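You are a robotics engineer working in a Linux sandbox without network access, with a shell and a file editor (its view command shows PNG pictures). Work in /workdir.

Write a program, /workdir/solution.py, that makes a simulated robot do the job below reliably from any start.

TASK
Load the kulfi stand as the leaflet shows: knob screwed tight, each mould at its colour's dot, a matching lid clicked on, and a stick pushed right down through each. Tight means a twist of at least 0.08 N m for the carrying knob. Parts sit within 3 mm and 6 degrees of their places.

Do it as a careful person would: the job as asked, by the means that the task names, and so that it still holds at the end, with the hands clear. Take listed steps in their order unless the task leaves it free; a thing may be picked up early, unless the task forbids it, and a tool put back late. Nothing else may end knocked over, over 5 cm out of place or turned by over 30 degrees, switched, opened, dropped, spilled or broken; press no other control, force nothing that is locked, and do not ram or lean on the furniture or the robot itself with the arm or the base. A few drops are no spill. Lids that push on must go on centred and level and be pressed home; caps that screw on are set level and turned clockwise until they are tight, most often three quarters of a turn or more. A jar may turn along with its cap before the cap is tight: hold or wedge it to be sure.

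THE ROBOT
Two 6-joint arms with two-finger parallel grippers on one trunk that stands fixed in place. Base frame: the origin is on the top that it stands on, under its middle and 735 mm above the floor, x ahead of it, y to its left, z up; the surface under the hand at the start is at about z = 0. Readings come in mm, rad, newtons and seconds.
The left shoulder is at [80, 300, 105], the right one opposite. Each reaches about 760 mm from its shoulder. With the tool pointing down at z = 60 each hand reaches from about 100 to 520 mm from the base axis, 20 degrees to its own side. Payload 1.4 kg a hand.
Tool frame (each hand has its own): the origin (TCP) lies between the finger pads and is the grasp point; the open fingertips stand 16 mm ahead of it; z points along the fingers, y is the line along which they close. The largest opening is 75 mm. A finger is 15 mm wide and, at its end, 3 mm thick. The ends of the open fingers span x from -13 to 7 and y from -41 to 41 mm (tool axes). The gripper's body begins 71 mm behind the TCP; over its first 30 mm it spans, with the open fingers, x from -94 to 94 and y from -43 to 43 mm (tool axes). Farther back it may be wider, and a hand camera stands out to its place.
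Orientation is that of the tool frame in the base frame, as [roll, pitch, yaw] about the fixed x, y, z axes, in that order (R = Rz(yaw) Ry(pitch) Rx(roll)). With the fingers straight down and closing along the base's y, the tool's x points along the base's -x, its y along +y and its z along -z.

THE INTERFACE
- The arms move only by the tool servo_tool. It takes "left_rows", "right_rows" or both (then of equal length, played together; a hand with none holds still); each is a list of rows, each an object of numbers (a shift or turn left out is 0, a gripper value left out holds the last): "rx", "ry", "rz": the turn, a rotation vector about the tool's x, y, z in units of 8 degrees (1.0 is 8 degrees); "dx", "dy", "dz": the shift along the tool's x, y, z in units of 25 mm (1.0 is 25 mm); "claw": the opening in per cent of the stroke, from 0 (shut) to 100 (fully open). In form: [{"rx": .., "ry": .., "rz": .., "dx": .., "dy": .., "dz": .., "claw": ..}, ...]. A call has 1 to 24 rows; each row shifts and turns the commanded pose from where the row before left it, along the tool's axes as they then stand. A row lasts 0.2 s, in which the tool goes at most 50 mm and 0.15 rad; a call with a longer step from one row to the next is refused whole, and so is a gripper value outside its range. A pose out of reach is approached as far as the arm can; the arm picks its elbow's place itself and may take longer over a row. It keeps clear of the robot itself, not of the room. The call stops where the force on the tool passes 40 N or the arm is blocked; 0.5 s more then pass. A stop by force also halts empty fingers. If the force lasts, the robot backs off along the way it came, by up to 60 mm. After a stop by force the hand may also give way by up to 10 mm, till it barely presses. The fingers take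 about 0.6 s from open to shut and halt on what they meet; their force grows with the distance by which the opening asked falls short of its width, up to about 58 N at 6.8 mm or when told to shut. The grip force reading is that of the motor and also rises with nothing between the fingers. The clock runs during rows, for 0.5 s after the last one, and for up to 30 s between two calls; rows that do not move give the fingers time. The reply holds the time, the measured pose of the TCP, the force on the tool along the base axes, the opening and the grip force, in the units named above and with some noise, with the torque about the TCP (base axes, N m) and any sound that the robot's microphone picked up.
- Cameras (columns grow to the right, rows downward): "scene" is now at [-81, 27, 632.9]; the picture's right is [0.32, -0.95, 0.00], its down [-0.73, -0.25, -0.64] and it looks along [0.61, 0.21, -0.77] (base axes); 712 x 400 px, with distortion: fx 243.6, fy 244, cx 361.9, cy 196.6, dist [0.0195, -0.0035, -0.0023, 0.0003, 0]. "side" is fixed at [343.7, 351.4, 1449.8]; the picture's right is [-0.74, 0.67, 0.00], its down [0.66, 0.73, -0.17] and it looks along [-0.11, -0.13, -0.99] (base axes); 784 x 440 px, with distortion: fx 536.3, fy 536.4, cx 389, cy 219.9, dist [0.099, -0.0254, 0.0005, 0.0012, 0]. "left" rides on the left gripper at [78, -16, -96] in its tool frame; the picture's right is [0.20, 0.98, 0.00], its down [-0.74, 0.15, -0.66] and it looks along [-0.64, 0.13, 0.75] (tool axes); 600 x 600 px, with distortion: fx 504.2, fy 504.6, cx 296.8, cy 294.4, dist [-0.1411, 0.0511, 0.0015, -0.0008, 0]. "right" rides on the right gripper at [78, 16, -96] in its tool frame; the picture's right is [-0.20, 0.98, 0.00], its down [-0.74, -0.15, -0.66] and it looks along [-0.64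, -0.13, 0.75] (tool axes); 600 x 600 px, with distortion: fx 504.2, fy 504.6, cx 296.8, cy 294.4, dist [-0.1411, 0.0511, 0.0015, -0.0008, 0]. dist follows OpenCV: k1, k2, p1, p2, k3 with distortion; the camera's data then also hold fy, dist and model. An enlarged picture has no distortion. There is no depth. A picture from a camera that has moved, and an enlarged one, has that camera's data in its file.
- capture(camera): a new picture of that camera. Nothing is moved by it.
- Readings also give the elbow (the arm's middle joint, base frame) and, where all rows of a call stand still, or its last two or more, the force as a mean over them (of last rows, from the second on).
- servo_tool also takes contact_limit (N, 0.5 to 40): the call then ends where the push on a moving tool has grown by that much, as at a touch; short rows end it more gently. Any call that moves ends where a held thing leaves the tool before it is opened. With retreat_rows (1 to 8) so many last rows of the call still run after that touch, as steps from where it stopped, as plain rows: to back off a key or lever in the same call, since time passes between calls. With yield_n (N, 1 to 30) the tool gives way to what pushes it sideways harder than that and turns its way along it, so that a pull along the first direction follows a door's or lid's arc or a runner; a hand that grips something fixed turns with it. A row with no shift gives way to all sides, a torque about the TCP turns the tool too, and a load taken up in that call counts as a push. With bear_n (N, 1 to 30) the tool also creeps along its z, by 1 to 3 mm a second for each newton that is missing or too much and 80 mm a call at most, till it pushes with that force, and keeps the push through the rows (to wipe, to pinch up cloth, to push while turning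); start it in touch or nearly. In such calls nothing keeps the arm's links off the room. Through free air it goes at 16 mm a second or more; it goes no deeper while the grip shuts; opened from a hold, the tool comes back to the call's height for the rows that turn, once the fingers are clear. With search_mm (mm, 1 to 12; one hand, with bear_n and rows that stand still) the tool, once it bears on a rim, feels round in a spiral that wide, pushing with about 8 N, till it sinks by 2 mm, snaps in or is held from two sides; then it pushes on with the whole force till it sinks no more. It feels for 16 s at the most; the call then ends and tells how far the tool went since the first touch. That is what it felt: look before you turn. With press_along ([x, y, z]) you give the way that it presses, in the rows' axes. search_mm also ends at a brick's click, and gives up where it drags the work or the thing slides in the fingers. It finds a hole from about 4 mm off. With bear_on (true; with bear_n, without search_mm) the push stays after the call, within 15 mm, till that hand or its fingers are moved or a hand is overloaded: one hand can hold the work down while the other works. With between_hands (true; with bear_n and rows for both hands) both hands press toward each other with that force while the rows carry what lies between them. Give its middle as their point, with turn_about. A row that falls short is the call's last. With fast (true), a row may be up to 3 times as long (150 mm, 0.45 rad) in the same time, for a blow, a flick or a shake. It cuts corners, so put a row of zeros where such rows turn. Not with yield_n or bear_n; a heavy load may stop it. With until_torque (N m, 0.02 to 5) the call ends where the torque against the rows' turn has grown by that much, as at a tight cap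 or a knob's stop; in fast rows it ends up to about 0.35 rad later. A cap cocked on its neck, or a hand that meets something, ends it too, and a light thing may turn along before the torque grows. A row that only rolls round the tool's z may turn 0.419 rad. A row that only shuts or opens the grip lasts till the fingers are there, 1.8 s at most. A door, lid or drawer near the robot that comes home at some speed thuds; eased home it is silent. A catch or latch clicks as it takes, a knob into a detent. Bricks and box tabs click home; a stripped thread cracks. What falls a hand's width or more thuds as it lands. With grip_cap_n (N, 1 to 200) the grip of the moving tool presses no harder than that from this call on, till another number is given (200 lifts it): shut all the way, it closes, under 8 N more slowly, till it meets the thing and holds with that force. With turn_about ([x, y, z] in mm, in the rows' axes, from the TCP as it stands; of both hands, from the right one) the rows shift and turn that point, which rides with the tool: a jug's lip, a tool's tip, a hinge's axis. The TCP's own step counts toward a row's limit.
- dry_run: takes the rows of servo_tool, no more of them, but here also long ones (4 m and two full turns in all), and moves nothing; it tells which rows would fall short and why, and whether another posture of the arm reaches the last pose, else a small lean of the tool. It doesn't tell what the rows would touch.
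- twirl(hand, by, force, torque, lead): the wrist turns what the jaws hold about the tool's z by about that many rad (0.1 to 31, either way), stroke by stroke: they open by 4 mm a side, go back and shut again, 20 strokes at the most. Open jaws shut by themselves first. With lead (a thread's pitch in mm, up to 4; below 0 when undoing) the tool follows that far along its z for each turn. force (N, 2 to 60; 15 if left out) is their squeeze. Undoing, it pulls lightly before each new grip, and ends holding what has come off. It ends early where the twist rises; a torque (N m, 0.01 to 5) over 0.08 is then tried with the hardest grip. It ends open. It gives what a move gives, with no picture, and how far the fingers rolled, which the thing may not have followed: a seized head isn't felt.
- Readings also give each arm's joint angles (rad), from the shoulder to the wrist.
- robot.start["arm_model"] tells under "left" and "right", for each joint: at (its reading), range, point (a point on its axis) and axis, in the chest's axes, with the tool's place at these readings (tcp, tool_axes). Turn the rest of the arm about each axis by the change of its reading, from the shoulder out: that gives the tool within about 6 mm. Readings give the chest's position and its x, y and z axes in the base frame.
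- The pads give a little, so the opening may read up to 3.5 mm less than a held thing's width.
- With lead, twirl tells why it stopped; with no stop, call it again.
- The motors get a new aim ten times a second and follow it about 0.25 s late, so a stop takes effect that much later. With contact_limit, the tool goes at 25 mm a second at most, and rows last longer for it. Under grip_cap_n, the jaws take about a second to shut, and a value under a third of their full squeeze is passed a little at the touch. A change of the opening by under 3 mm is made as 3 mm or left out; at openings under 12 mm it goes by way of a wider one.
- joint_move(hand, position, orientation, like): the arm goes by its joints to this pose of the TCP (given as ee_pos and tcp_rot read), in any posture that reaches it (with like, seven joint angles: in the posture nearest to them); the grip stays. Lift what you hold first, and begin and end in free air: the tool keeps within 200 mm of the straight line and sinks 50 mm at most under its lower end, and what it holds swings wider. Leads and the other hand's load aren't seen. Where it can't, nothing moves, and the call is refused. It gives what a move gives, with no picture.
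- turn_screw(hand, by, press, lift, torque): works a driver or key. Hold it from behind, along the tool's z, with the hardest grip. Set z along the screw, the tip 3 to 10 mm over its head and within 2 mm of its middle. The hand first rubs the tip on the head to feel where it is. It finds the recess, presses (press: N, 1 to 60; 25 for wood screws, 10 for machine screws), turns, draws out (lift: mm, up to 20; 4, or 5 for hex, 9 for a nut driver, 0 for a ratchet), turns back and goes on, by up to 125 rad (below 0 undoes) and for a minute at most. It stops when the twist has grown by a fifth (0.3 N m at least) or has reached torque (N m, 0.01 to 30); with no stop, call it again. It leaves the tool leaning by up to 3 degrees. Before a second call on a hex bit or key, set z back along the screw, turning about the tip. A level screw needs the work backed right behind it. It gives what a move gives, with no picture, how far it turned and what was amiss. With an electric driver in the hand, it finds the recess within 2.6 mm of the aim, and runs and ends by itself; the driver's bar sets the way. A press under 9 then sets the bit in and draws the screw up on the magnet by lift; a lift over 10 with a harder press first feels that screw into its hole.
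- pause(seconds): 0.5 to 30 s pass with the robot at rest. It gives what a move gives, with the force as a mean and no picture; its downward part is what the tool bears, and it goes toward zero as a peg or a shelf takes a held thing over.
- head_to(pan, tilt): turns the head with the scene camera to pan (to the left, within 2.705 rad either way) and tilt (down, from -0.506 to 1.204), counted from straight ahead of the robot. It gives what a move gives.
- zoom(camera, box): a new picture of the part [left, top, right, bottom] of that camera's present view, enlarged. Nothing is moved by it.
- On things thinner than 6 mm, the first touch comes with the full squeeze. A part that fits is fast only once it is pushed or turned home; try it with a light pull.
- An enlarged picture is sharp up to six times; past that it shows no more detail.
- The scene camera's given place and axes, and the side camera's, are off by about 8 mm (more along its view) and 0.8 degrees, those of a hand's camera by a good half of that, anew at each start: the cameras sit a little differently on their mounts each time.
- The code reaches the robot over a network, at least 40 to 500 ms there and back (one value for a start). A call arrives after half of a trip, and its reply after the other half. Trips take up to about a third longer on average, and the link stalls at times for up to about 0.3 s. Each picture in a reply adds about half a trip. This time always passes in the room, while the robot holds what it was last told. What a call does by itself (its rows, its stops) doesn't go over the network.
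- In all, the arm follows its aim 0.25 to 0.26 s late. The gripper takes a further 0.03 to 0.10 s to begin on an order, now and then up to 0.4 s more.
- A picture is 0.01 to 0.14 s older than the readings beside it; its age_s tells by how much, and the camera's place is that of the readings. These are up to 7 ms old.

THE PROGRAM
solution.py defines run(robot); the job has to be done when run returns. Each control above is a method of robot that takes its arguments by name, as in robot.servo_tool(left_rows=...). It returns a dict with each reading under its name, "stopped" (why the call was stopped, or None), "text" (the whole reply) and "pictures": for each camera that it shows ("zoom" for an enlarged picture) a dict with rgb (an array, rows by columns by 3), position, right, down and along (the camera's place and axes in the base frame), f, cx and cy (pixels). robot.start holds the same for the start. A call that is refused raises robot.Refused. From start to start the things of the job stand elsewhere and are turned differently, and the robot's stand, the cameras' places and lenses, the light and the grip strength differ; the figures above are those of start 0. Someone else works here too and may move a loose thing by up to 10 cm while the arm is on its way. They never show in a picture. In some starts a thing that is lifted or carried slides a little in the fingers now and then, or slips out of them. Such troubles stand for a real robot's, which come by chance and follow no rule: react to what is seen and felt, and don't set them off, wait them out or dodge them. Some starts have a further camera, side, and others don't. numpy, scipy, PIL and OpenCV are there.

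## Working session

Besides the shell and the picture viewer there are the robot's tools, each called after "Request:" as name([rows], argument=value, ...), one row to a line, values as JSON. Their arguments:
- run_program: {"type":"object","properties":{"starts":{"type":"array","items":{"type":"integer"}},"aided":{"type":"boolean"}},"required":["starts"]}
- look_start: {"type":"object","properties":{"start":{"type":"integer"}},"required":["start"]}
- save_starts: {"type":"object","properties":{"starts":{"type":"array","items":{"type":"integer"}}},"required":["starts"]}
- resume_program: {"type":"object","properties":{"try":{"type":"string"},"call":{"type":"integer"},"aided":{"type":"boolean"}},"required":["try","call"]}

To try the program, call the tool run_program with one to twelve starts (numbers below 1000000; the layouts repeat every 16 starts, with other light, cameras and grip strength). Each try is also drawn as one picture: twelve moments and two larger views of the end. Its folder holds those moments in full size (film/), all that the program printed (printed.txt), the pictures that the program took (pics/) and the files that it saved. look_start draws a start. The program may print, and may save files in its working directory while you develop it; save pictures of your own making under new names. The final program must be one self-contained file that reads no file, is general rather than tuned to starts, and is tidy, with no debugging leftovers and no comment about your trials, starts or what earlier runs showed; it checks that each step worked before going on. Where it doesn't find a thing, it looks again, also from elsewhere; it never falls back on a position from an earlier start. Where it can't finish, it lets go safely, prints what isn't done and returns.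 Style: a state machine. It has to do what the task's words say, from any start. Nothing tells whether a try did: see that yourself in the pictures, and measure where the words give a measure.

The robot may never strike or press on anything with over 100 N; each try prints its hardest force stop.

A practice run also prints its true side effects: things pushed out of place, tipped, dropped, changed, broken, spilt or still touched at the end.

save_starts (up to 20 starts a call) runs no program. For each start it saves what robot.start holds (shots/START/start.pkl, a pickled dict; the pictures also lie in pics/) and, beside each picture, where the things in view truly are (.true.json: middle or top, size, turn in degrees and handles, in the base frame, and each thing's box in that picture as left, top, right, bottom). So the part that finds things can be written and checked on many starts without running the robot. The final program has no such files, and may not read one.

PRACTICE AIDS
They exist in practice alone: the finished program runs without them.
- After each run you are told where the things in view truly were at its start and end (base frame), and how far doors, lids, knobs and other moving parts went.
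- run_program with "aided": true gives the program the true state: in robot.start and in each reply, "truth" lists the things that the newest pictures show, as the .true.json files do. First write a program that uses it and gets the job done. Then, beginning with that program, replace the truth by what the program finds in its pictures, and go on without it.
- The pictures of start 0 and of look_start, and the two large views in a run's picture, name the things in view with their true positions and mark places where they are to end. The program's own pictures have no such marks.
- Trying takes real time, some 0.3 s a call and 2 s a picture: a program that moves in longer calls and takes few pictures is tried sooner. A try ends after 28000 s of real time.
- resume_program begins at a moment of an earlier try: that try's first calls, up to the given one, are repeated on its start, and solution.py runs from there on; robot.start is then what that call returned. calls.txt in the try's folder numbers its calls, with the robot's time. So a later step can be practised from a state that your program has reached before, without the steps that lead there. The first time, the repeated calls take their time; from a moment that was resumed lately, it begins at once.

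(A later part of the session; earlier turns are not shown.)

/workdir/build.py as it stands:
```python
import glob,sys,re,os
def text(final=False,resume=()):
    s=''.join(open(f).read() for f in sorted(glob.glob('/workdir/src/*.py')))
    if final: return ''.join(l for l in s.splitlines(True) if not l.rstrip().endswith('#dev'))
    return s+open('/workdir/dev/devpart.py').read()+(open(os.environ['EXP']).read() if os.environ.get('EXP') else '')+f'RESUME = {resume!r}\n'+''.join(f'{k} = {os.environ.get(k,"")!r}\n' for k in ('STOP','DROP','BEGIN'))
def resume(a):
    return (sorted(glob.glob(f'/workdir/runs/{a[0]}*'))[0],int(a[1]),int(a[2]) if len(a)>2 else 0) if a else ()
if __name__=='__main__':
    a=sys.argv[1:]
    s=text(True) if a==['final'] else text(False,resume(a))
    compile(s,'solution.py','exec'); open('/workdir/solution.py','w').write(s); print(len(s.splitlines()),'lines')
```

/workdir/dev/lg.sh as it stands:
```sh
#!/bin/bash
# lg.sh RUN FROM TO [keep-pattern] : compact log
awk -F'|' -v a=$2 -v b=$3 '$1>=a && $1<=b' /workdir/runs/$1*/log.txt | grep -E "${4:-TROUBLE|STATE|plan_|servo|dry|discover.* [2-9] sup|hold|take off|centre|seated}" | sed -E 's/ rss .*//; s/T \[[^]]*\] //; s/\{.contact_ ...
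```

View /tmp/a.png

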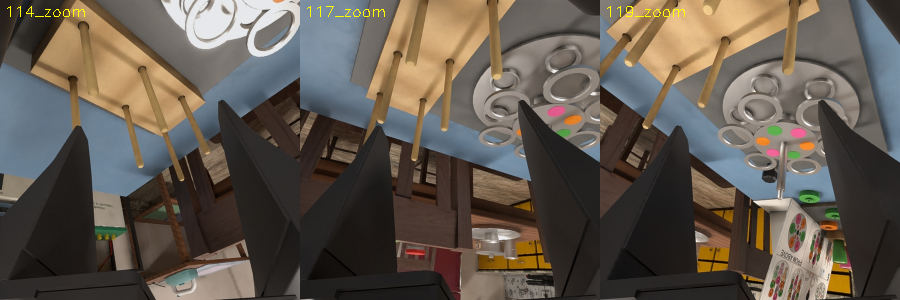

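```bash
cd /workdir && grep -H TROUBLE runs/032_start{96,97,104,99,105,101,108}/log.txt | cut -c1-120; sed -n 232,346p src/z_job.py
```

```text
runs/032_start96/log.txt:400|727 TROUBLE the orange mould slipped out of the fingers
runs/032_start96/log.txt:968|1572 TROUBLE the stick is not home
runs/032_start97/log.txt:468|869 TROUBLE the right arm finds no free way
runs/032_start97/log.txt:911|1555 TROUBLE the stick is not home
runs/032_start104/log.txt:820|1525 TROUBLE the left arm has something in its way
runs/032_start104/log.txt:951|1744 TROUBLE the stick is not home
runs/032_start99/log.txt:302|564 TROUBLE the orange mould slipped out of the fingers
runs/032_start99/log.txt:694|1178 TROUBLE the orange lid is not home
runs/032_start105/log.txt:322|690 TROUBLE the orange mould slipped out of the fingers
runs/032_start101/log.txt:442|792 TROUBLE the green mould slipped out of the fingers
runs/032_start108/log.txt:804|1426 TROUBLE the pink lid is not seen where it was
            if fits and arm is self.right:
                return self.insert
            self.put_aside(arm)
        raise Trouble(f"the {part} does not stay upright")

    def insert(self):
        """Bring the held part over the first place that the hand can get at, and start it in."""
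        arm, hands, part, short = self.right, self.hands, self.part, self.shortfall()
        mouth, hover = ENTRIES[part.shape]
        self.park(self.left)
        for ring in self.open_rings(part.shape):
            if self.suits(part, ring):
                self.ring, target = ring, self.room.seat(part.shape, ring).raised(short)
                cost, posture = hands.plan_bring(arm, target, mouth + hover - short, self.beneath())
                if cost < np.inf:
                    break
        else:
            self.put_aside(arm)
            raise Trouble(f"the {part} cannot be brought to its place as it is held")
        arm.travel(posture)
        hands.inspect(arm)
        for support in self.beneath()[-1:]:
            hands.glance_fitted(arm, support)
        hands.enter(arm, self.ring, mouth, self.beneath())
        return self.choose

    def screw(self):
        """Turn the knob clockwise, stroke by stroke, until it resists on its shoulder."""
        arm, hands, room, knob = self.right, self.hands, self.room, self.part
        self.take_hold()
        axes = room.stand.frame
        for _ in range(24):
            near, follows = room.offset(knob)[1] < 1.8, angle_between(axes, room.stand.frame) > 5 * DEG
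            if hands.twist(arm, 0.05 if near or follows else 0.12, 10 * follows) and room.offset(knob)[1] < 2:
                knob.home = True
                hands.let_go(arm, 20)
                return self.verify
            hands.wind_back(arm)
        raise Trouble("the knob does not get tight")

    def seat(self):
        """Stand the mould down in the middle of its ring."""
        arm, hands, seat = self.right, self.hands, self.room.seat(MOULD, self.ring)
        if arm.load is None:
            self.take_hold()
            arm.creep(arm.pose[0] + 14 * UP, arm.pose[1])
            hands.inspect(arm, self.eyes.register(arm, self.part.pose.at(45)))
            seat = self.room.seat(MOULD, self.ring)
        arm.creep(*hands.aim(arm, seat.raised(14)))
        arm.settle(*hands.aim(arm, seat.raised(12)), within=0.8)
        hands.lower(arm, seat.raised(-3))
        self.part.home = True
        return self.verify

    def click(self):
        """Press the lid on until it snaps."""
        arm, lid = self.right, self.part
        self.take_hold()
        for force in (25, 30):
            lid.home = arm.push(-self.room.stand.axis, force) or lid.home
            LOG('after push', lid.home, self.room.offset(lid))  #dev
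            if lid.home:
                break
        self.hands.let_go(arm, 35)
        return self.verify

    def push(self):
        """Push the stick right down; one that is held awkwardly is let go part way, to be taken afresh."""
        arm, hands, stick, short = self.right, self.hands, self.part, self.shortfall()
        self.take_hold()
        seat = self.room.seat(STICK, self.ring)
        if self.room.offset(stick)[1] > (short or 8):
            arm.creep(*hands.aim(arm, seat.raised(short or 8)))
        if short:
            hands.let_go(arm, 45)
            stick.lose()
            return self.check
        arm.push(-seat.axis, 13)
        above = self.room.offset(stick)[1]
        LOG('after push', self.room.offset(stick))  #dev
        hands.let_go(arm, 30)
        stick.home, stick.pose = above < 3.5 + stick.setbacks, seat.raised(max(above, 0))
        return self.verify

    def verify(self):
        """Measure the part that was just let go, if need be from other sides; a lid that lies flush has snapped."""
        arm, part = self.right, self.part
        top = part.pose.at(part.shape.height)
        outward = np.arctan2(*(top - self.room.stand.origin)[1::-1])
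        for side in (None, 100, -100, 180):
            if side is None or self.eyes.vantage(arm, top, outward + side * DEG, height=top[2] + 60):
                if self.hands.glance_fitted(arm, part):
                    LOG('seated', str(part), part.home, self.room.offset(part))  #dev
                    leeway = 0.5 * part.setbacks
                    flush = part.shape is LID and self.room.offset(part)[1] < 1 + leeway
                    part.done = (part.home or flush) and self.room.sits(part, leeway)
                    if part.done:
                        return self.choose
        raise Trouble(f"the {part} is not home")

    def check(self):
        """Look the stand over from three sides, and see what is in it and what has come out of place."""
        arm, eyes, room = self.right, self.eyes, self.room
        self.park(self.left)
        ahead = np.arctan2(*(room.stand.origin - arm.chain.base)[1::-1])
        views = [eyes.register(arm, room.stand.origin + 50 * UP, 230) for side in (-50, 0, 50)
                 if eyes.vantage(arm, room.stand.origin + 50 * UP, ahead + side * DEG, 25 * DEG, 215.0)]
        eyes.audit(views)
        if not any(self.open_rings(shape) for shape in COUNTS):
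            return self.finish
        return self.choose if eyes.complete() else self.search

    def recover(self):
        """Get the hands clear, and make sure of what they hold and of the stand."""
        for arm in self.arms:
```

```bash
cd /workdir && P="TROUBLE|STATE|after push|seated|hold|centre"; dev/lg.sh 032_start96 950 985 "$P|servo" 120 | cut -c1-120; echo; dev/lg.sh 032_start97 900 930 "$P" ; echo; dev/lg.sh 032_start104 940 970 "$P"; echo; dev/lg.sh 032_start99 680 720 "$P"; grep -h "seated stick" runs/032*/log.txt | sed -E 's/.*seated stick //; s/np.float64//g' | awk -F'[(), ]+' '{printf "%s:%.1f/%.1f ", $1,$2,$3}'
```

```text
950|1538 hold [-3.21 0.01 -2.53] [-19.19 0.25 -53.99]
950|1538 centre 0 [-0.69 1.48 76.92] 0.3
951|1540 servo r 1 [339.0, -173.7, 211.1] F [0.5, 0.6, 2.5] o 5.5 58.7 
952|1540 hold [-3.32 0.02 -2.85] [-19.15 0.25 -54. ]
952|1540 centre 0 [-0.14 1.05 77.1 ] 0.16
953|1542 servo r 4 c22 [339.2, -174.5, 197.6] F [3.0, 2.4, 3.1] o 5.5 58.5 
954|1542 hold [-3.7 0.02 -3.38] [-19.1 0.3 -54.02]
954|1542 centre 1 [-0.02 -0.17 63.84] 0.07
954|1542 STATE choose
954|1542 STATE push
955|1546 servo r 13 c22 [339.5, -175.3, 142.4] F [2.2, 2.4, 2.5] o 5.5 58.2 
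956|1548 servo r 8 {'bear_n': 13, 'press_along': [0.3367343629292341, -0.0048488224534283635, 0.9415872013485814]} [337.
957|1549 servo r 4 c0.5 [336.7, -176.6, 137.4] F [-3.9, -2.4, -0.9] o 5.5 58.1 stopped in row 1 (right hand): the force 
957|1549 after push (3.3645358393939824, 4.2583795131525335, 0.03073952291922808)
958|1550 servo r 1 [339.3, -175.2, 133.3] F [-1.6, -1.0, -0.5] o 18.4 0.1 
959|1552 servo r 8 c22 [340.4, -174.7, 163.1] F [-2.9, -1.9, -1.9] o 18.4 0.0 
959|1552 STATE verify
960|1552 seated stick False (1.861121938463448, 0.3751416986034428, 0.008578015763543613)
961|1555 servo r 9 [340.6, -182.1, 221.8] F [-0.9, 1.4, -2.0] o 75.0 0.1 
962|1555 seated stick False (1.9177738010853898, 0.8312800742058073, 0.006540573163647356)
963|1561 servo r 24 [319.8, -190.9, 220.6] F [4.5, 1.7, 5.7] o 75.0 0.1 
964|1562 servo r 2 [325.1, -196.1, 219.2] F [0.8, 0.7, 1.1] o 75.0 0.1 
965|1562 seated stick False (1.6238140544768362, 5.415852312296295, 0.003399077401578822)
966|1568 servo r 24 [272.3, -219.5, 207.7] F [-3.4, -4.0, -6.1] o 75.0 0.1 
967|1572 servo r 14 [314.6, -176.6, 223.2] F [0.2, -0.7, -0.1] o 75.0 0.1 
968|1572 seated stick False (1.1733257792063032, 1.5916123061914078, 0.0034027304627613133)
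968|1572 TROUBLE the stick is not home
968|1572 STATE recover
969|1578 servo r 24 [243.0, -405.2, 204.3] F [2.1, 1.0, 2.0] o 75.0 0.0 
970|1580 servo r 4 [228.8, -422.6, 203.3] F [4.0, -0.3, 3.8] o 75.0 0.0 
971|1580 STATE check
972|1583 servo r 11 [266.6, -134.7, 214.0] F [-1.0, -2.2, -2.9] o 75.0 0.0 
974|1586 servo r 9 [242.5, -169.8, 212.4] F [-1.6, 0.9, -1.0] o 75.0 0.0 
976|1589 servo r 9 [282.5, -167.1, 214.1] F [0.8, -0.1, 1.3] o 75.0 0.2 
977|1589 STATE choose
977|1589 STATE push
978|1592 servo r 5 [335.0, -176.9, 193.5] F [2.3, 0.9, 1.8] o 40.0 0.1 
979|1593 servo r 1 [339.2, -177.1, 175.8] F [-0.4, -0.4, 1.7] o 40.0 0.0 
982|1595 servo r 3 [338.5, -177.4, 162.2] F [-4.9, -3.7, -3.2] o 40.0 0.2 
983|1597 servo r 7 c22 [337.9, -177.7, 134.3] F [2.5, 0.7, 1.6] o 40.0 0.0 
985|1598 servo r 1 [338.7, -176.5, 135.7] F [0.9, 1.0, -1.1] o 40.0 0.1 

901|1531 STATE verify
902|1531 seated stick False (1.3086601957196617, 0.282919955930538, 0.01083294818247762)
905|1538 seated stick False (1.1392861923353652, 1.0719931363665012, 0.002486934518677493)
908|1546 seated stick False (0.9882150826543162, 1.380225389854516, 0.009110029868745338)
911|1555 seated stick False (0.8257994919374749, 0.9004238804631086, 0.0065201143314438685)
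911|1555 TROUBLE the stick is not home
911|1555 STATE recover
914|1563 STATE check
920|1573 STATE choose
920|1573 STATE push

941|1723 after push (3.0027760139039623, 3.6326797110152285, 0.027835696269376712)
943|1727 STATE verify
944|1727 seated stick False (1.6676168044339155, 0.17381918782372452, 0.0028402947168004256)
946|1732 seated stick False (2.0983395455638676, 1.6588001132235348, 0.006796030474119185)
949|1740 seated stick False (1.828467571003203, 1.3629648471527673, 0.00691195720210307)
951|1744 seated stick False (0.9647988541319543, 3.3345975969175043, 0.008796893459411207)
951|1744 TROUBLE the stick is not home
951|1744 STATE recover
954|1749 STATE check
960|1759 STATE choose
960|1759 STATE push
970|1776 after push (1.3024606490337431, 1.2379296152875412, 0.02337201675959764)

680|1149 after push False (4.844608325624853, 3.391967624151956, 0.12416747525817244)
682|1152 STATE verify
683|1152 seated orange lid False (0.6872878740857472, 2.012963130034816, 0.007197743184761623)
687|1160 seated orange lid False (0.41319215908324297, 1.9206888898456853, 0.0024562638926141204)
690|1167 seated orange lid False (0.6088338200976767, 1.4272159983122954, 0.007855173705131906)
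694|1178 seated orange lid False (0.9548250325984561, 1.762514547911131, 0.002297691509416592)
694|1178 TROUBLE the orange lid is not home
694|1178 STATE recover
698|1187 STATE check
704|1196 STATE choose
704|1196 STATE click
714|1214 after push True (5.459036139467506, 0.7548450133964622, 0.05490624938005686)
716|1218 STATE verify
717|1218 seated orange lid True (2.1541020639974895, -0.5935808533618712, 0.004139759961869175)
717|1218 STATE choose
717|1218 STATE fetch
True:1.8/-2.1 True:1.2/0.1 True:1.0/-0.4 True:1.6/-0.2 True:1.4/-0.0 True:1.4/-0.2 True:0.8/-0.2 True:1.2/-0.1 True:2.0/-2.4 True:0.7/-0.4 True:1.8/0.2 True:1.6/0.1 False:1.7/0.2 False:2.1/1.7 False:1.8/1.4 False:1.0/3.3 True:0.5/-0.5 True:1.6/0.9 True:1.0/-0.4 True:2.8/-3.2 True:1.1/-0.3 True:1.6/0.2 True:1.2/-0.1 True:0.7/-0.6 True:1.0/-0.5 True:1.4/0.1 True:0.6/-0.4 True:1.0/0.1 True:3.1/-2.7 True:1.0/-0.1 True:0.6/-0.6 True:0.7/-0.2 True:1.2/-0.0 True:1.3/-0.2 True:0.4/-0.8 True:0.7/-0.9 True:0.2/-0.9 True:0.8/-0.2 True:1.2/-0.4 True:1.5/0.5 True:1.6/0.1 False:1.9/0.4 False:1.9/0.8 False:1.6/5.4 False:1.2/1.6 True:1.0/-0.3 True:0.5/-0.6 True:2.4/0.6 True:0.7/-0.6 False:1.3/0.3 False:1.1/1.1 False:1.0/1.4 False:0.8/0.9 True:2.3/-2.8 True:0.6/-0.2 True:0.9/-0.3 True:2.1/0.3 True:1.7/0.5 True:0.5/-0.8 True:2.4/0.5 True:1.3/-0.0 True:3.1/-2.7 True:0.8/-0.3 True:1.2/-1.7 True:0.9/-0.2 
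```

```bash
cd /workdir && P="TROUBLE|STATE|plan_|hold|centre|servo|route|cost"; dev/lg.sh 032_start97 455 492 "$P" 120; echo; dev/lg.sh 032_start104 808 836 "$P" 150
```

```text
455|847 servo l 9 c22 [166.9, 87.2, 113.6] F [-0.2, 0.2, -1.4] o 54.2 0.0 
457|852 servo l 15 [218.0, 413.6, 199.6] F [2.8, 0.5, 2.8] o 54.2 0.2 
457|852 plan_grip green mould cost 14.55 (81, 0, 20, 16)
458|857 servo r 22 [146.3, 84.0, 127.1] F [1.8, 5.8, 2.8] o 57.4 0.1 
461|859 servo r 3 [147.8, 92.5, 119.3] F [-1.1, -8.4, -4.6] o 57.4 0.0 
462|860 servo r 1 [148.8, 92.6, 118.7] F [1.6, 1.8, 1.4] o 57.4 0.0 
463|861 servo r 1 [148.9, 90.6, 116.3] F [-1.8, -4.4, -3.3] o 57.4 0.2 
464|863 servo r 7 c22 [146.9, 90.5, 92.4] F [0.3, 1.2, 2.2] o 57.4 0.0 
466|866 servo r 1 {'grip_cap_n': 30} [146.6, 90.3, 92.4] F [-0.6, -2.3, -0.1] o 40.9 29.3 
467|869 servo r 11 c22 [147.7, 88.2, 137.2] F [-0.3, -4.4, -3.0] o 40.9 29.8 
468|869 hold [-2.75 -0.35 1.52] [-19.41 -0.53 -53.9 ]
468|869 STATE insert
468|869 TROUBLE the right arm finds no free way
468|869 STATE recover
470|880 servo r 12 c22 [148.2, 88.8, 194.0] F [-2.3, -9.7, -8.9] o 40.9 28.6 
471|880 hold [-2.49 -0.47 1.76] [-19.43 -0.43 -53.9 ]
472|886 servo r 24 [330.3, -319.0, 236.0] F [4.0, 0.7, 2.7] o 40.9 29.3 
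473|887 servo r 1 [325.6, -328.4, 235.3] F [6.7, -0.9, 5.7] o 40.9 29.6 
474|889 servo r 7 [246.9, -427.6, 210.5] F [1.3, -0.8, 0.9] o 40.9 29.7 
475|889 STATE check
476|892 servo r 5 [272.6, -354.8, 230.4] F [2.0, -1.1, 1.2] o 40.9 29.4 
477|895 servo r 13 [212.3, -123.8, 220.6] F [1.9, 0.0, 3.2] o 40.9 29.0 
479|898 servo r 7 [228.1, -165.6, 222.2] F [0.7, 1.1, 0.8] o 40.9 29.2 
481|901 servo r 7 [261.8, -191.8, 219.0] F [-2.6, 1.6, -7.2] o 40.9 29.5 
482|901 STATE choose
482|901 STATE fetch
482|901 STATE insert
483|905 servo r 4 [276.8, -198.4, 159.1] F [-1.6, 0.2, -0.6] o 40.9 28.8 
484|905 hold [-2.5 -0.21 1.91] [-19.59 -0.53 -53.84]
485|907 servo r 3 [277.9, -200.4, 150.7] F [3.5, 2.7, 4.0] o 40.9 29.1 
486|907 hold [-2.75 -0.5 2.09] [-19.95 -0.63 -53.71]
486|907 centre 0 [ 1.68 -1.52 47.18] 0.42
487|909 servo r 1 [276.4, -200.5, 149.4] F [5.9, 2.6, 3.8] o 40.9 29.5 
488|909 hold [-2.68 -0.52 2. ] [-20.02 -0.66 -53.68]
488|909 centre 0 [ 0.27 -0.96 46.04] 0.16
489|911 servo r 1 [275.7, -200.3, 149.6] F [0.5, -0.2, -1.0] o 40.9 29.3 
490|911 hold [-2.65 -0.56 2. ] [-20.06 -0.67 -53.67]
490|911 centre 0 [ 0.26 -1.05 46.06] 0.21
491|912 servo r 1 [275.1, -199.7, 150.6] F [-0.2, 0.8, -2.6] o 40.9 29.4 
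492|912 hold [-2.79 -0.53 2.14] [-19.95 -0.64 -53.71]
492|912 centre 0 [ 0.17 0.8 47.05] 0.57

808|1506 servo r 9 c22 [226.1, -109.8, 149.3] F [-4.7, -3.8, -5.4] o 60.6 0.0 
808|1506 STATE verify
809|1506 STATE choose
809|1506 STATE fetch
810|1509 servo r 4 [269.7, -169.3, 201.6] F [1.5, 2.4, 0.8] o 60.6 0.1 
811|1512 servo r 10 [232.3, -415.4, 204.3] F [1.7, 1.1, 4.7] o 60.6 0.2 
811|1512 plan_grip pink lid cost 621.93 (7, 12.5, -60, 14)
812|1516 servo l 12 [166.0, 328.8, 68.4] F [4.9, -0.4, 0.7] o 62.9 0.1 
815|1519 servo l 3 [167.2, 329.7, 61.0] F [-0.3, 0.1, 1.2] o 62.9 0.0 
816|1521 servo l 7 c22 [169.4, 335.1, 36.0] F [-0.9, -1.1, 4.6] o 62.9 0.1 
818|1523 servo l 1 [169.0, 334.3, 35.6] F [-1.7, 0.1, 8.7] o 62.6 0.1 
819|1524 servo l 1 [169.7, 333.9, 36.9] F [-1.9, 1.2, 12.7] o 62.6 0.1 
820|1525 servo l 4 c0.5 [166.7, 334.2, 40.7] F [-0.1, -0.7, -0.3] o 62.9 0.0 stopped in row 1 (left hand): the force on the tool changed by as much st
820|1525 TROUBLE the left arm has something in its way
820|1525 STATE recover
821|1529 servo l 13 c22 [167.7, 334.3, 94.1] F [0.5, -0.9, -0.5] o 62.9 0.2 
822|1532 servo l 12 [223.7, 416.4, 202.0] F [-0.1, -0.7, -2.4] o 62.9 0.1 
823|1532 STATE check
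824|1536 servo r 11 [232.8, -138.3, 210.7] F [-0.6, -3.0, -2.7] o 74.5 0.0 
826|1540 servo r 7 [239.3, -168.8, 214.0] F [0.3, 1.2, 2.2] o 74.5 0.1 
828|1543 servo r 7 [262.7, -188.9, 213.8] F [-1.7, 0.7, -2.2] o 74.5 0.0 
829|1543 STATE choose
829|1543 STATE fetch
830|1549 servo r 17 [233.5, -412.4, 203.1] F [2.5, 1.1, 2.5] o 74.5 0.1 
830|1549 plan_grip pink lid cost 733.61 (7, 12.5, -54, 14)
831|1553 servo l 11 [173.9, 332.7, 71.8] F [1.8, 1.7, 0.9] o 62.9 0.0 
834|1556 servo l 3 [165.0, 332.7, 61.2] F [5.6, 1.4, 1.5] o 62.9 0.0 
835|1557 servo l 1 [166.7, 333.6, 59.5] F [0.5, -0.7, -0.5] o 62.9 0.1 
836|1559 servo l 7 c22 [169.0, 335.1, 32.6] F [0.1, -1.3, -0.4] o 62.9 0.0 
```

```bash
cd /workdir && sed -n 160,350p src/e_arm.py
```

```text
        tcp, frame = self.chain.forward(q)
        hand = tcp[:, None] + centres @ frame.transpose(0, 2, 1)
        bones = self.bones(q)
        points, sizes = np.concatenate([hand, bones], 1), np.r_[radii, np.full(bones.shape[1], 42)]
        free = np.minimum(self.room.distance(points, ignore, 66.0), self.room.fence(points))
        floors = np.r_[np.where(centres[:, 2] > -35, floor, BOARD), np.full(bones.shape[1], BOARD)]
        height = points[..., 2] - floors - sizes
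        free = np.minimum(free, np.minimum(height + 3, 4 * height) + sizes)
        for centre in (*self.other.bones(self.other.posture), self.other.pose[0] + 50 * UP):
            free = np.minimum(free, np.linalg.norm(points - centre, axis=-1) - 110)
        shoulder, elbow = self.chain.joints(q)[:, :2, None].transpose(1, 0, 2, 3)
        upper = elbow - shoulder
        share = (((hand - shoulder) * upper).sum(-1) / (upper * upper).sum(-1)).clip(0, 1)[..., None]
        from_foot = (np.abs(hand - self.chain.base) - self.FOOT).clip(0)
        own = np.linalg.norm([hand - shoulder - share * upper, from_foot], axis=-1)
        free[:, :len(radii)] = np.minimum(free[:, :len(radii)], own.min(0) - 38)
        return (free - sizes).min(1)

    def leeway(self, q):
        """How far each posture is from those at which the arm did not get on."""
        return np.min([np.full(len(q), np.inf)] + [self.effort(q, barred) for barred in self.barred], 0)

    def sight(self, tcp, frame, point, ignore=()):
        """How freely the camera sees the point from each pose, in mm."""
        eyes = tcp + frame @ self.mount.origin
        rays = point + (eyes - point)[:, None] * np.linspace(0.15, 1, 24)[:, None]
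        return np.minimum(self.room.distance(rays, (*ignore, self.load)), self.room.fence(rays)).min(1)

    @staticmethod
    def effort(a, b):
        """Roughly how far the hand moves between two postures, in mm."""
        return np.linalg.norm((a - b) * [330, 330, 330, 200, 200, 110], axis=-1)

    def route(self, goal, opening, margin=10.0):
        """Postures that lead to the goal on straight lines in joint space, clear of everything."""
        start = self.posture
        ends = np.array([start, goal])
        room_at_ends = self.clearance(ends, opening)

        def passable(a, b):
            line = np.linspace(a, b, 3 + int(self.effort(a, b) / 9))
            from_ends = self.effort(line[:, None], ends)
            needed = np.minimum(room_at_ends - 0.7 + from_ends / 15, margin).min(1)
            if (self.leeway(line) < np.minimum(from_ends.min(1) - 60, 60)).any():
                return False
            return all((self.clearance(line[part], opening) > needed[part]).all()
                       for part in (slice(1, None, 4), slice(None)))

        if passable(start, goal):
            return [goal]
        share = self.random.choice([0, 0, 0.25, 0.5, 0.75, 1, 1], (500, 1))
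        between, axes = self.chain.forward(start + share * (goal - start))
        scale = self.random.uniform(0, 1, (500, 1))
        places = between + self.random.normal(0, 70, (500, 3)) * scale ** 2 * [1, 1, 0]
        places[:, 2] += self.random.uniform(10, 150, 500)
        outward = np.cross(unit((places - self.chain.base) * [1, 1, 0]), UP)
        vias, slack = self.postures(places, turn(outward * scale * 25 * DEG) @ axes)
        vias = vias[slack > 0.03]
        vias = vias[self.clearance(vias, opening) > margin]
        vias = vias[np.argsort(self.effort(start, vias) + self.effort(vias, goal))][:140]
        near_start, near_goal = [], []
        for via in vias:
            leaves, arrives = passable(start, via), passable(via, goal)
            if leaves and arrives:
                return [via, goal]
            pairs = [(via, b) for b in near_goal] * leaves + [(a, via) for a in near_start] * arrives
            for a, b in sorted(pairs, key=lambda pair: -min(self.chain.forward(np.array(pair))[0][:, 2]))[:3]:
                if passable(a, b):
                    return [a, b, goal]
            near_start += [via] * leaves
            near_goal += [via] * arrives
        if margin > 5:
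            return self.route(goal, opening, 4.0)
        raise Trouble(f"the {self.hand} arm finds no free way")

    # How it moves

    def rows(self, postures, step, arc=0.12):
        """Rows of at most step mm and arc rad that lead through the postures, gently at both ends."""
        corners = np.vstack([self.posture, postures]) - self.errors[:6]
        line = np.vstack([np.linspace(a, b, 30) for a, b in zip(corners, corners[1:])])
        tcp, frame = self.chain.forward(line)
        lengths = np.maximum(np.linalg.norm(np.diff(tcp, axis=0), axis=1) / step,
                             angle_between(frame[1:], frame[:-1]) / arc)
        along = np.r_[0, np.cumsum(lengths + 1e-9)]
        count = int(np.ceil(along[-1]))
        marks = np.r_[0, np.arange(count) + 0.5, count] if count > 1 else np.array([0, 1])
        line = np.column_stack([np.interp(marks * along[-1] / count, along, joint) for joint in line.T])
        tcp, frame = self.chain.forward(line)
        shifts = np.einsum("ni,nij->nj", np.diff(tcp, axis=0), frame[:-1]) / 25
        turns = Rotation.from_matrix(frame[:-1].transpose(0, 2, 1) @ frame[1:]).as_rotvec() / (8 * DEG)
        return [dict(zip(("dx", "dy", "dz", "rx", "ry", "rz"), map(float, row)))
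                for row in np.hstack([shifts, turns])]

    def allows(self, tcp, frame):
        """Ask the robot whether it would go to a pose near by and a little beyond, or would stop short of itself."""
        goal = self.postures(tcp + 3 * unit(self.chain.base - tcp), frame)[0]
        if "would meet the robot" in self.robot.dry_run(**{f"{self.hand}_rows": self.rows([goal], 40, 0.5)})["text"]:
            self.barred.append(goal)
            return False
        return True

    def servo(self, rows, **options):
        """Play the rows; returns why they were stopped, or None."""
        for first in range(0, len(rows), 24):
            self.read(self.robot.servo_tool(**{f"{self.hand}_rows": rows[first:first + 24]}, **options))
            stopped = self.reply["stopped"]
            self.check_load(wait="left the tool" in (stopped or ""))
            if "would meet the robot" in self.reply["text"]:
                raise self.blocked("comes too near the robot itself")
            if stopped:
                return stopped
        return None

    def blocked(self, how):
        """Keep off this posture from now on; returns the trouble to raise."""
        self.barred.append(self.posture)
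        return Trouble(f"the {self.hand} arm {how}")

    def check_load(self, wait):
        """Notice that the fingers have shut on nothing."""
        if self.load and wait:
            self.read(self.robot.pause(seconds=1.5))
        if self.load and self.opening < 0.3 * self.grip.width:
            part, self.load = self.load, None
            part.lose()
            raise Trouble(f"the {part} slipped out of the fingers")

    def travel(self, goal, opening=None):
        """Go to a posture round all obstacles; an empty hand takes the opening on its way."""
        for via in self.route(goal, max(self.opening, opening or 0)):
            rows = self.rows([via], 22 if self.load else 32)
            if opening:
                rows[0]["claw"] = 100 * opening / self.STROKE
            if self.servo(rows):
                raise self.blocked("was stopped on its way")

    def slide(self, tcp, frame, step=15.0, arc=0.12, **options):
        """Go straight to a pose; returns why the move was stopped, or None."""
        here, axes = self.pose
        rotation = Rotation.from_matrix(frame @ axes.T).as_rotvec()
        shares = np.linspace(0, 1, 7 + int(np.linalg.norm(rotation) / 0.1))[1:, None]
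        line, slack = self.postures(here + shares * (tcp - here), turn(shares * rotation) @ axes)
        if slack.min() == -np.inf:
            raise Trouble(f"the {self.hand} arm cannot reach")
        return self.servo(self.rows(line, step, arc), **options)

    def creep(self, tcp, frame, touch=22):
        """Go slowly to a pose unless something is in the way; returns how far it fell short.

        Friction in the joints can pass for a touch, so a stop counts only when it recurs.
        """
        for attempt in range(4):
            before = self.pose[0]
            stopped = self.slide(tcp, frame, 5.0, contact_limit=touch)
            if not stopped or (attempt and np.linalg.norm(self.pose[0] - before) < 1.5):
                break
        return float(np.linalg.norm(tcp - self.pose[0]))

    def settle(self, tcp, frame, within=0.7):
        """Go to a pose near by, and correct what the soft joints leave of the way.

        If the hand comes to rest on something just above the pose, it stays there.
        """
        tip = self.hold.origin if self.load else np.array([0, 0, 12.0])
        goal, slack = self.postures(tcp, frame)
        if slack > -np.inf:
            eased = self.chain.forward(goal)[1]
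            tcp, frame = tcp + (frame - eased) @ tip, eased
        misses = []
        for _ in range(7):
            here, axes = self.pose
            off = tcp + frame @ tip - here - axes @ tip
            misses.append(off)
            last = np.linalg.norm(misses[-3:], axis=1)
            if len(last) > 2 and last[2] > 0.7 * last[0]:
                if last[2] > 4.5:
                    self.ease_off(unit(off))
                    raise self.blocked("has something in its way")
                if np.max(misses[-3:], 0)[2] < -1.7:
                    return
            LOG('settle', off, angle_between(frame, axes) / DEG)  #dev
            if max(np.hypot(off[0], off[1]), abs(off[2]) / 2) < within and angle_between(frame, axes) < 1.2 * DEG:
                return
            self.nudge(tcp, frame)

    def nudge(self, tcp, frame):
        """One step toward a pose near by; a short step is taken only in part, since it tends to overshoot."""
        here, axes = self.pose
        share = 1.0 if np.linalg.norm(tcp - here) > 3 else 0.8
        rotation = Rotation.from_matrix(frame @ axes.T).as_rotvec()
```

```bash
cd /workdir && python3 build.py && cp -r src /tmp/src_033 && df -h /workdir | tail -1 && du -sh runs
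```

```text
2520 lines
/dev/vda        252G   13G   69G  16% /
9.4G	runs
```

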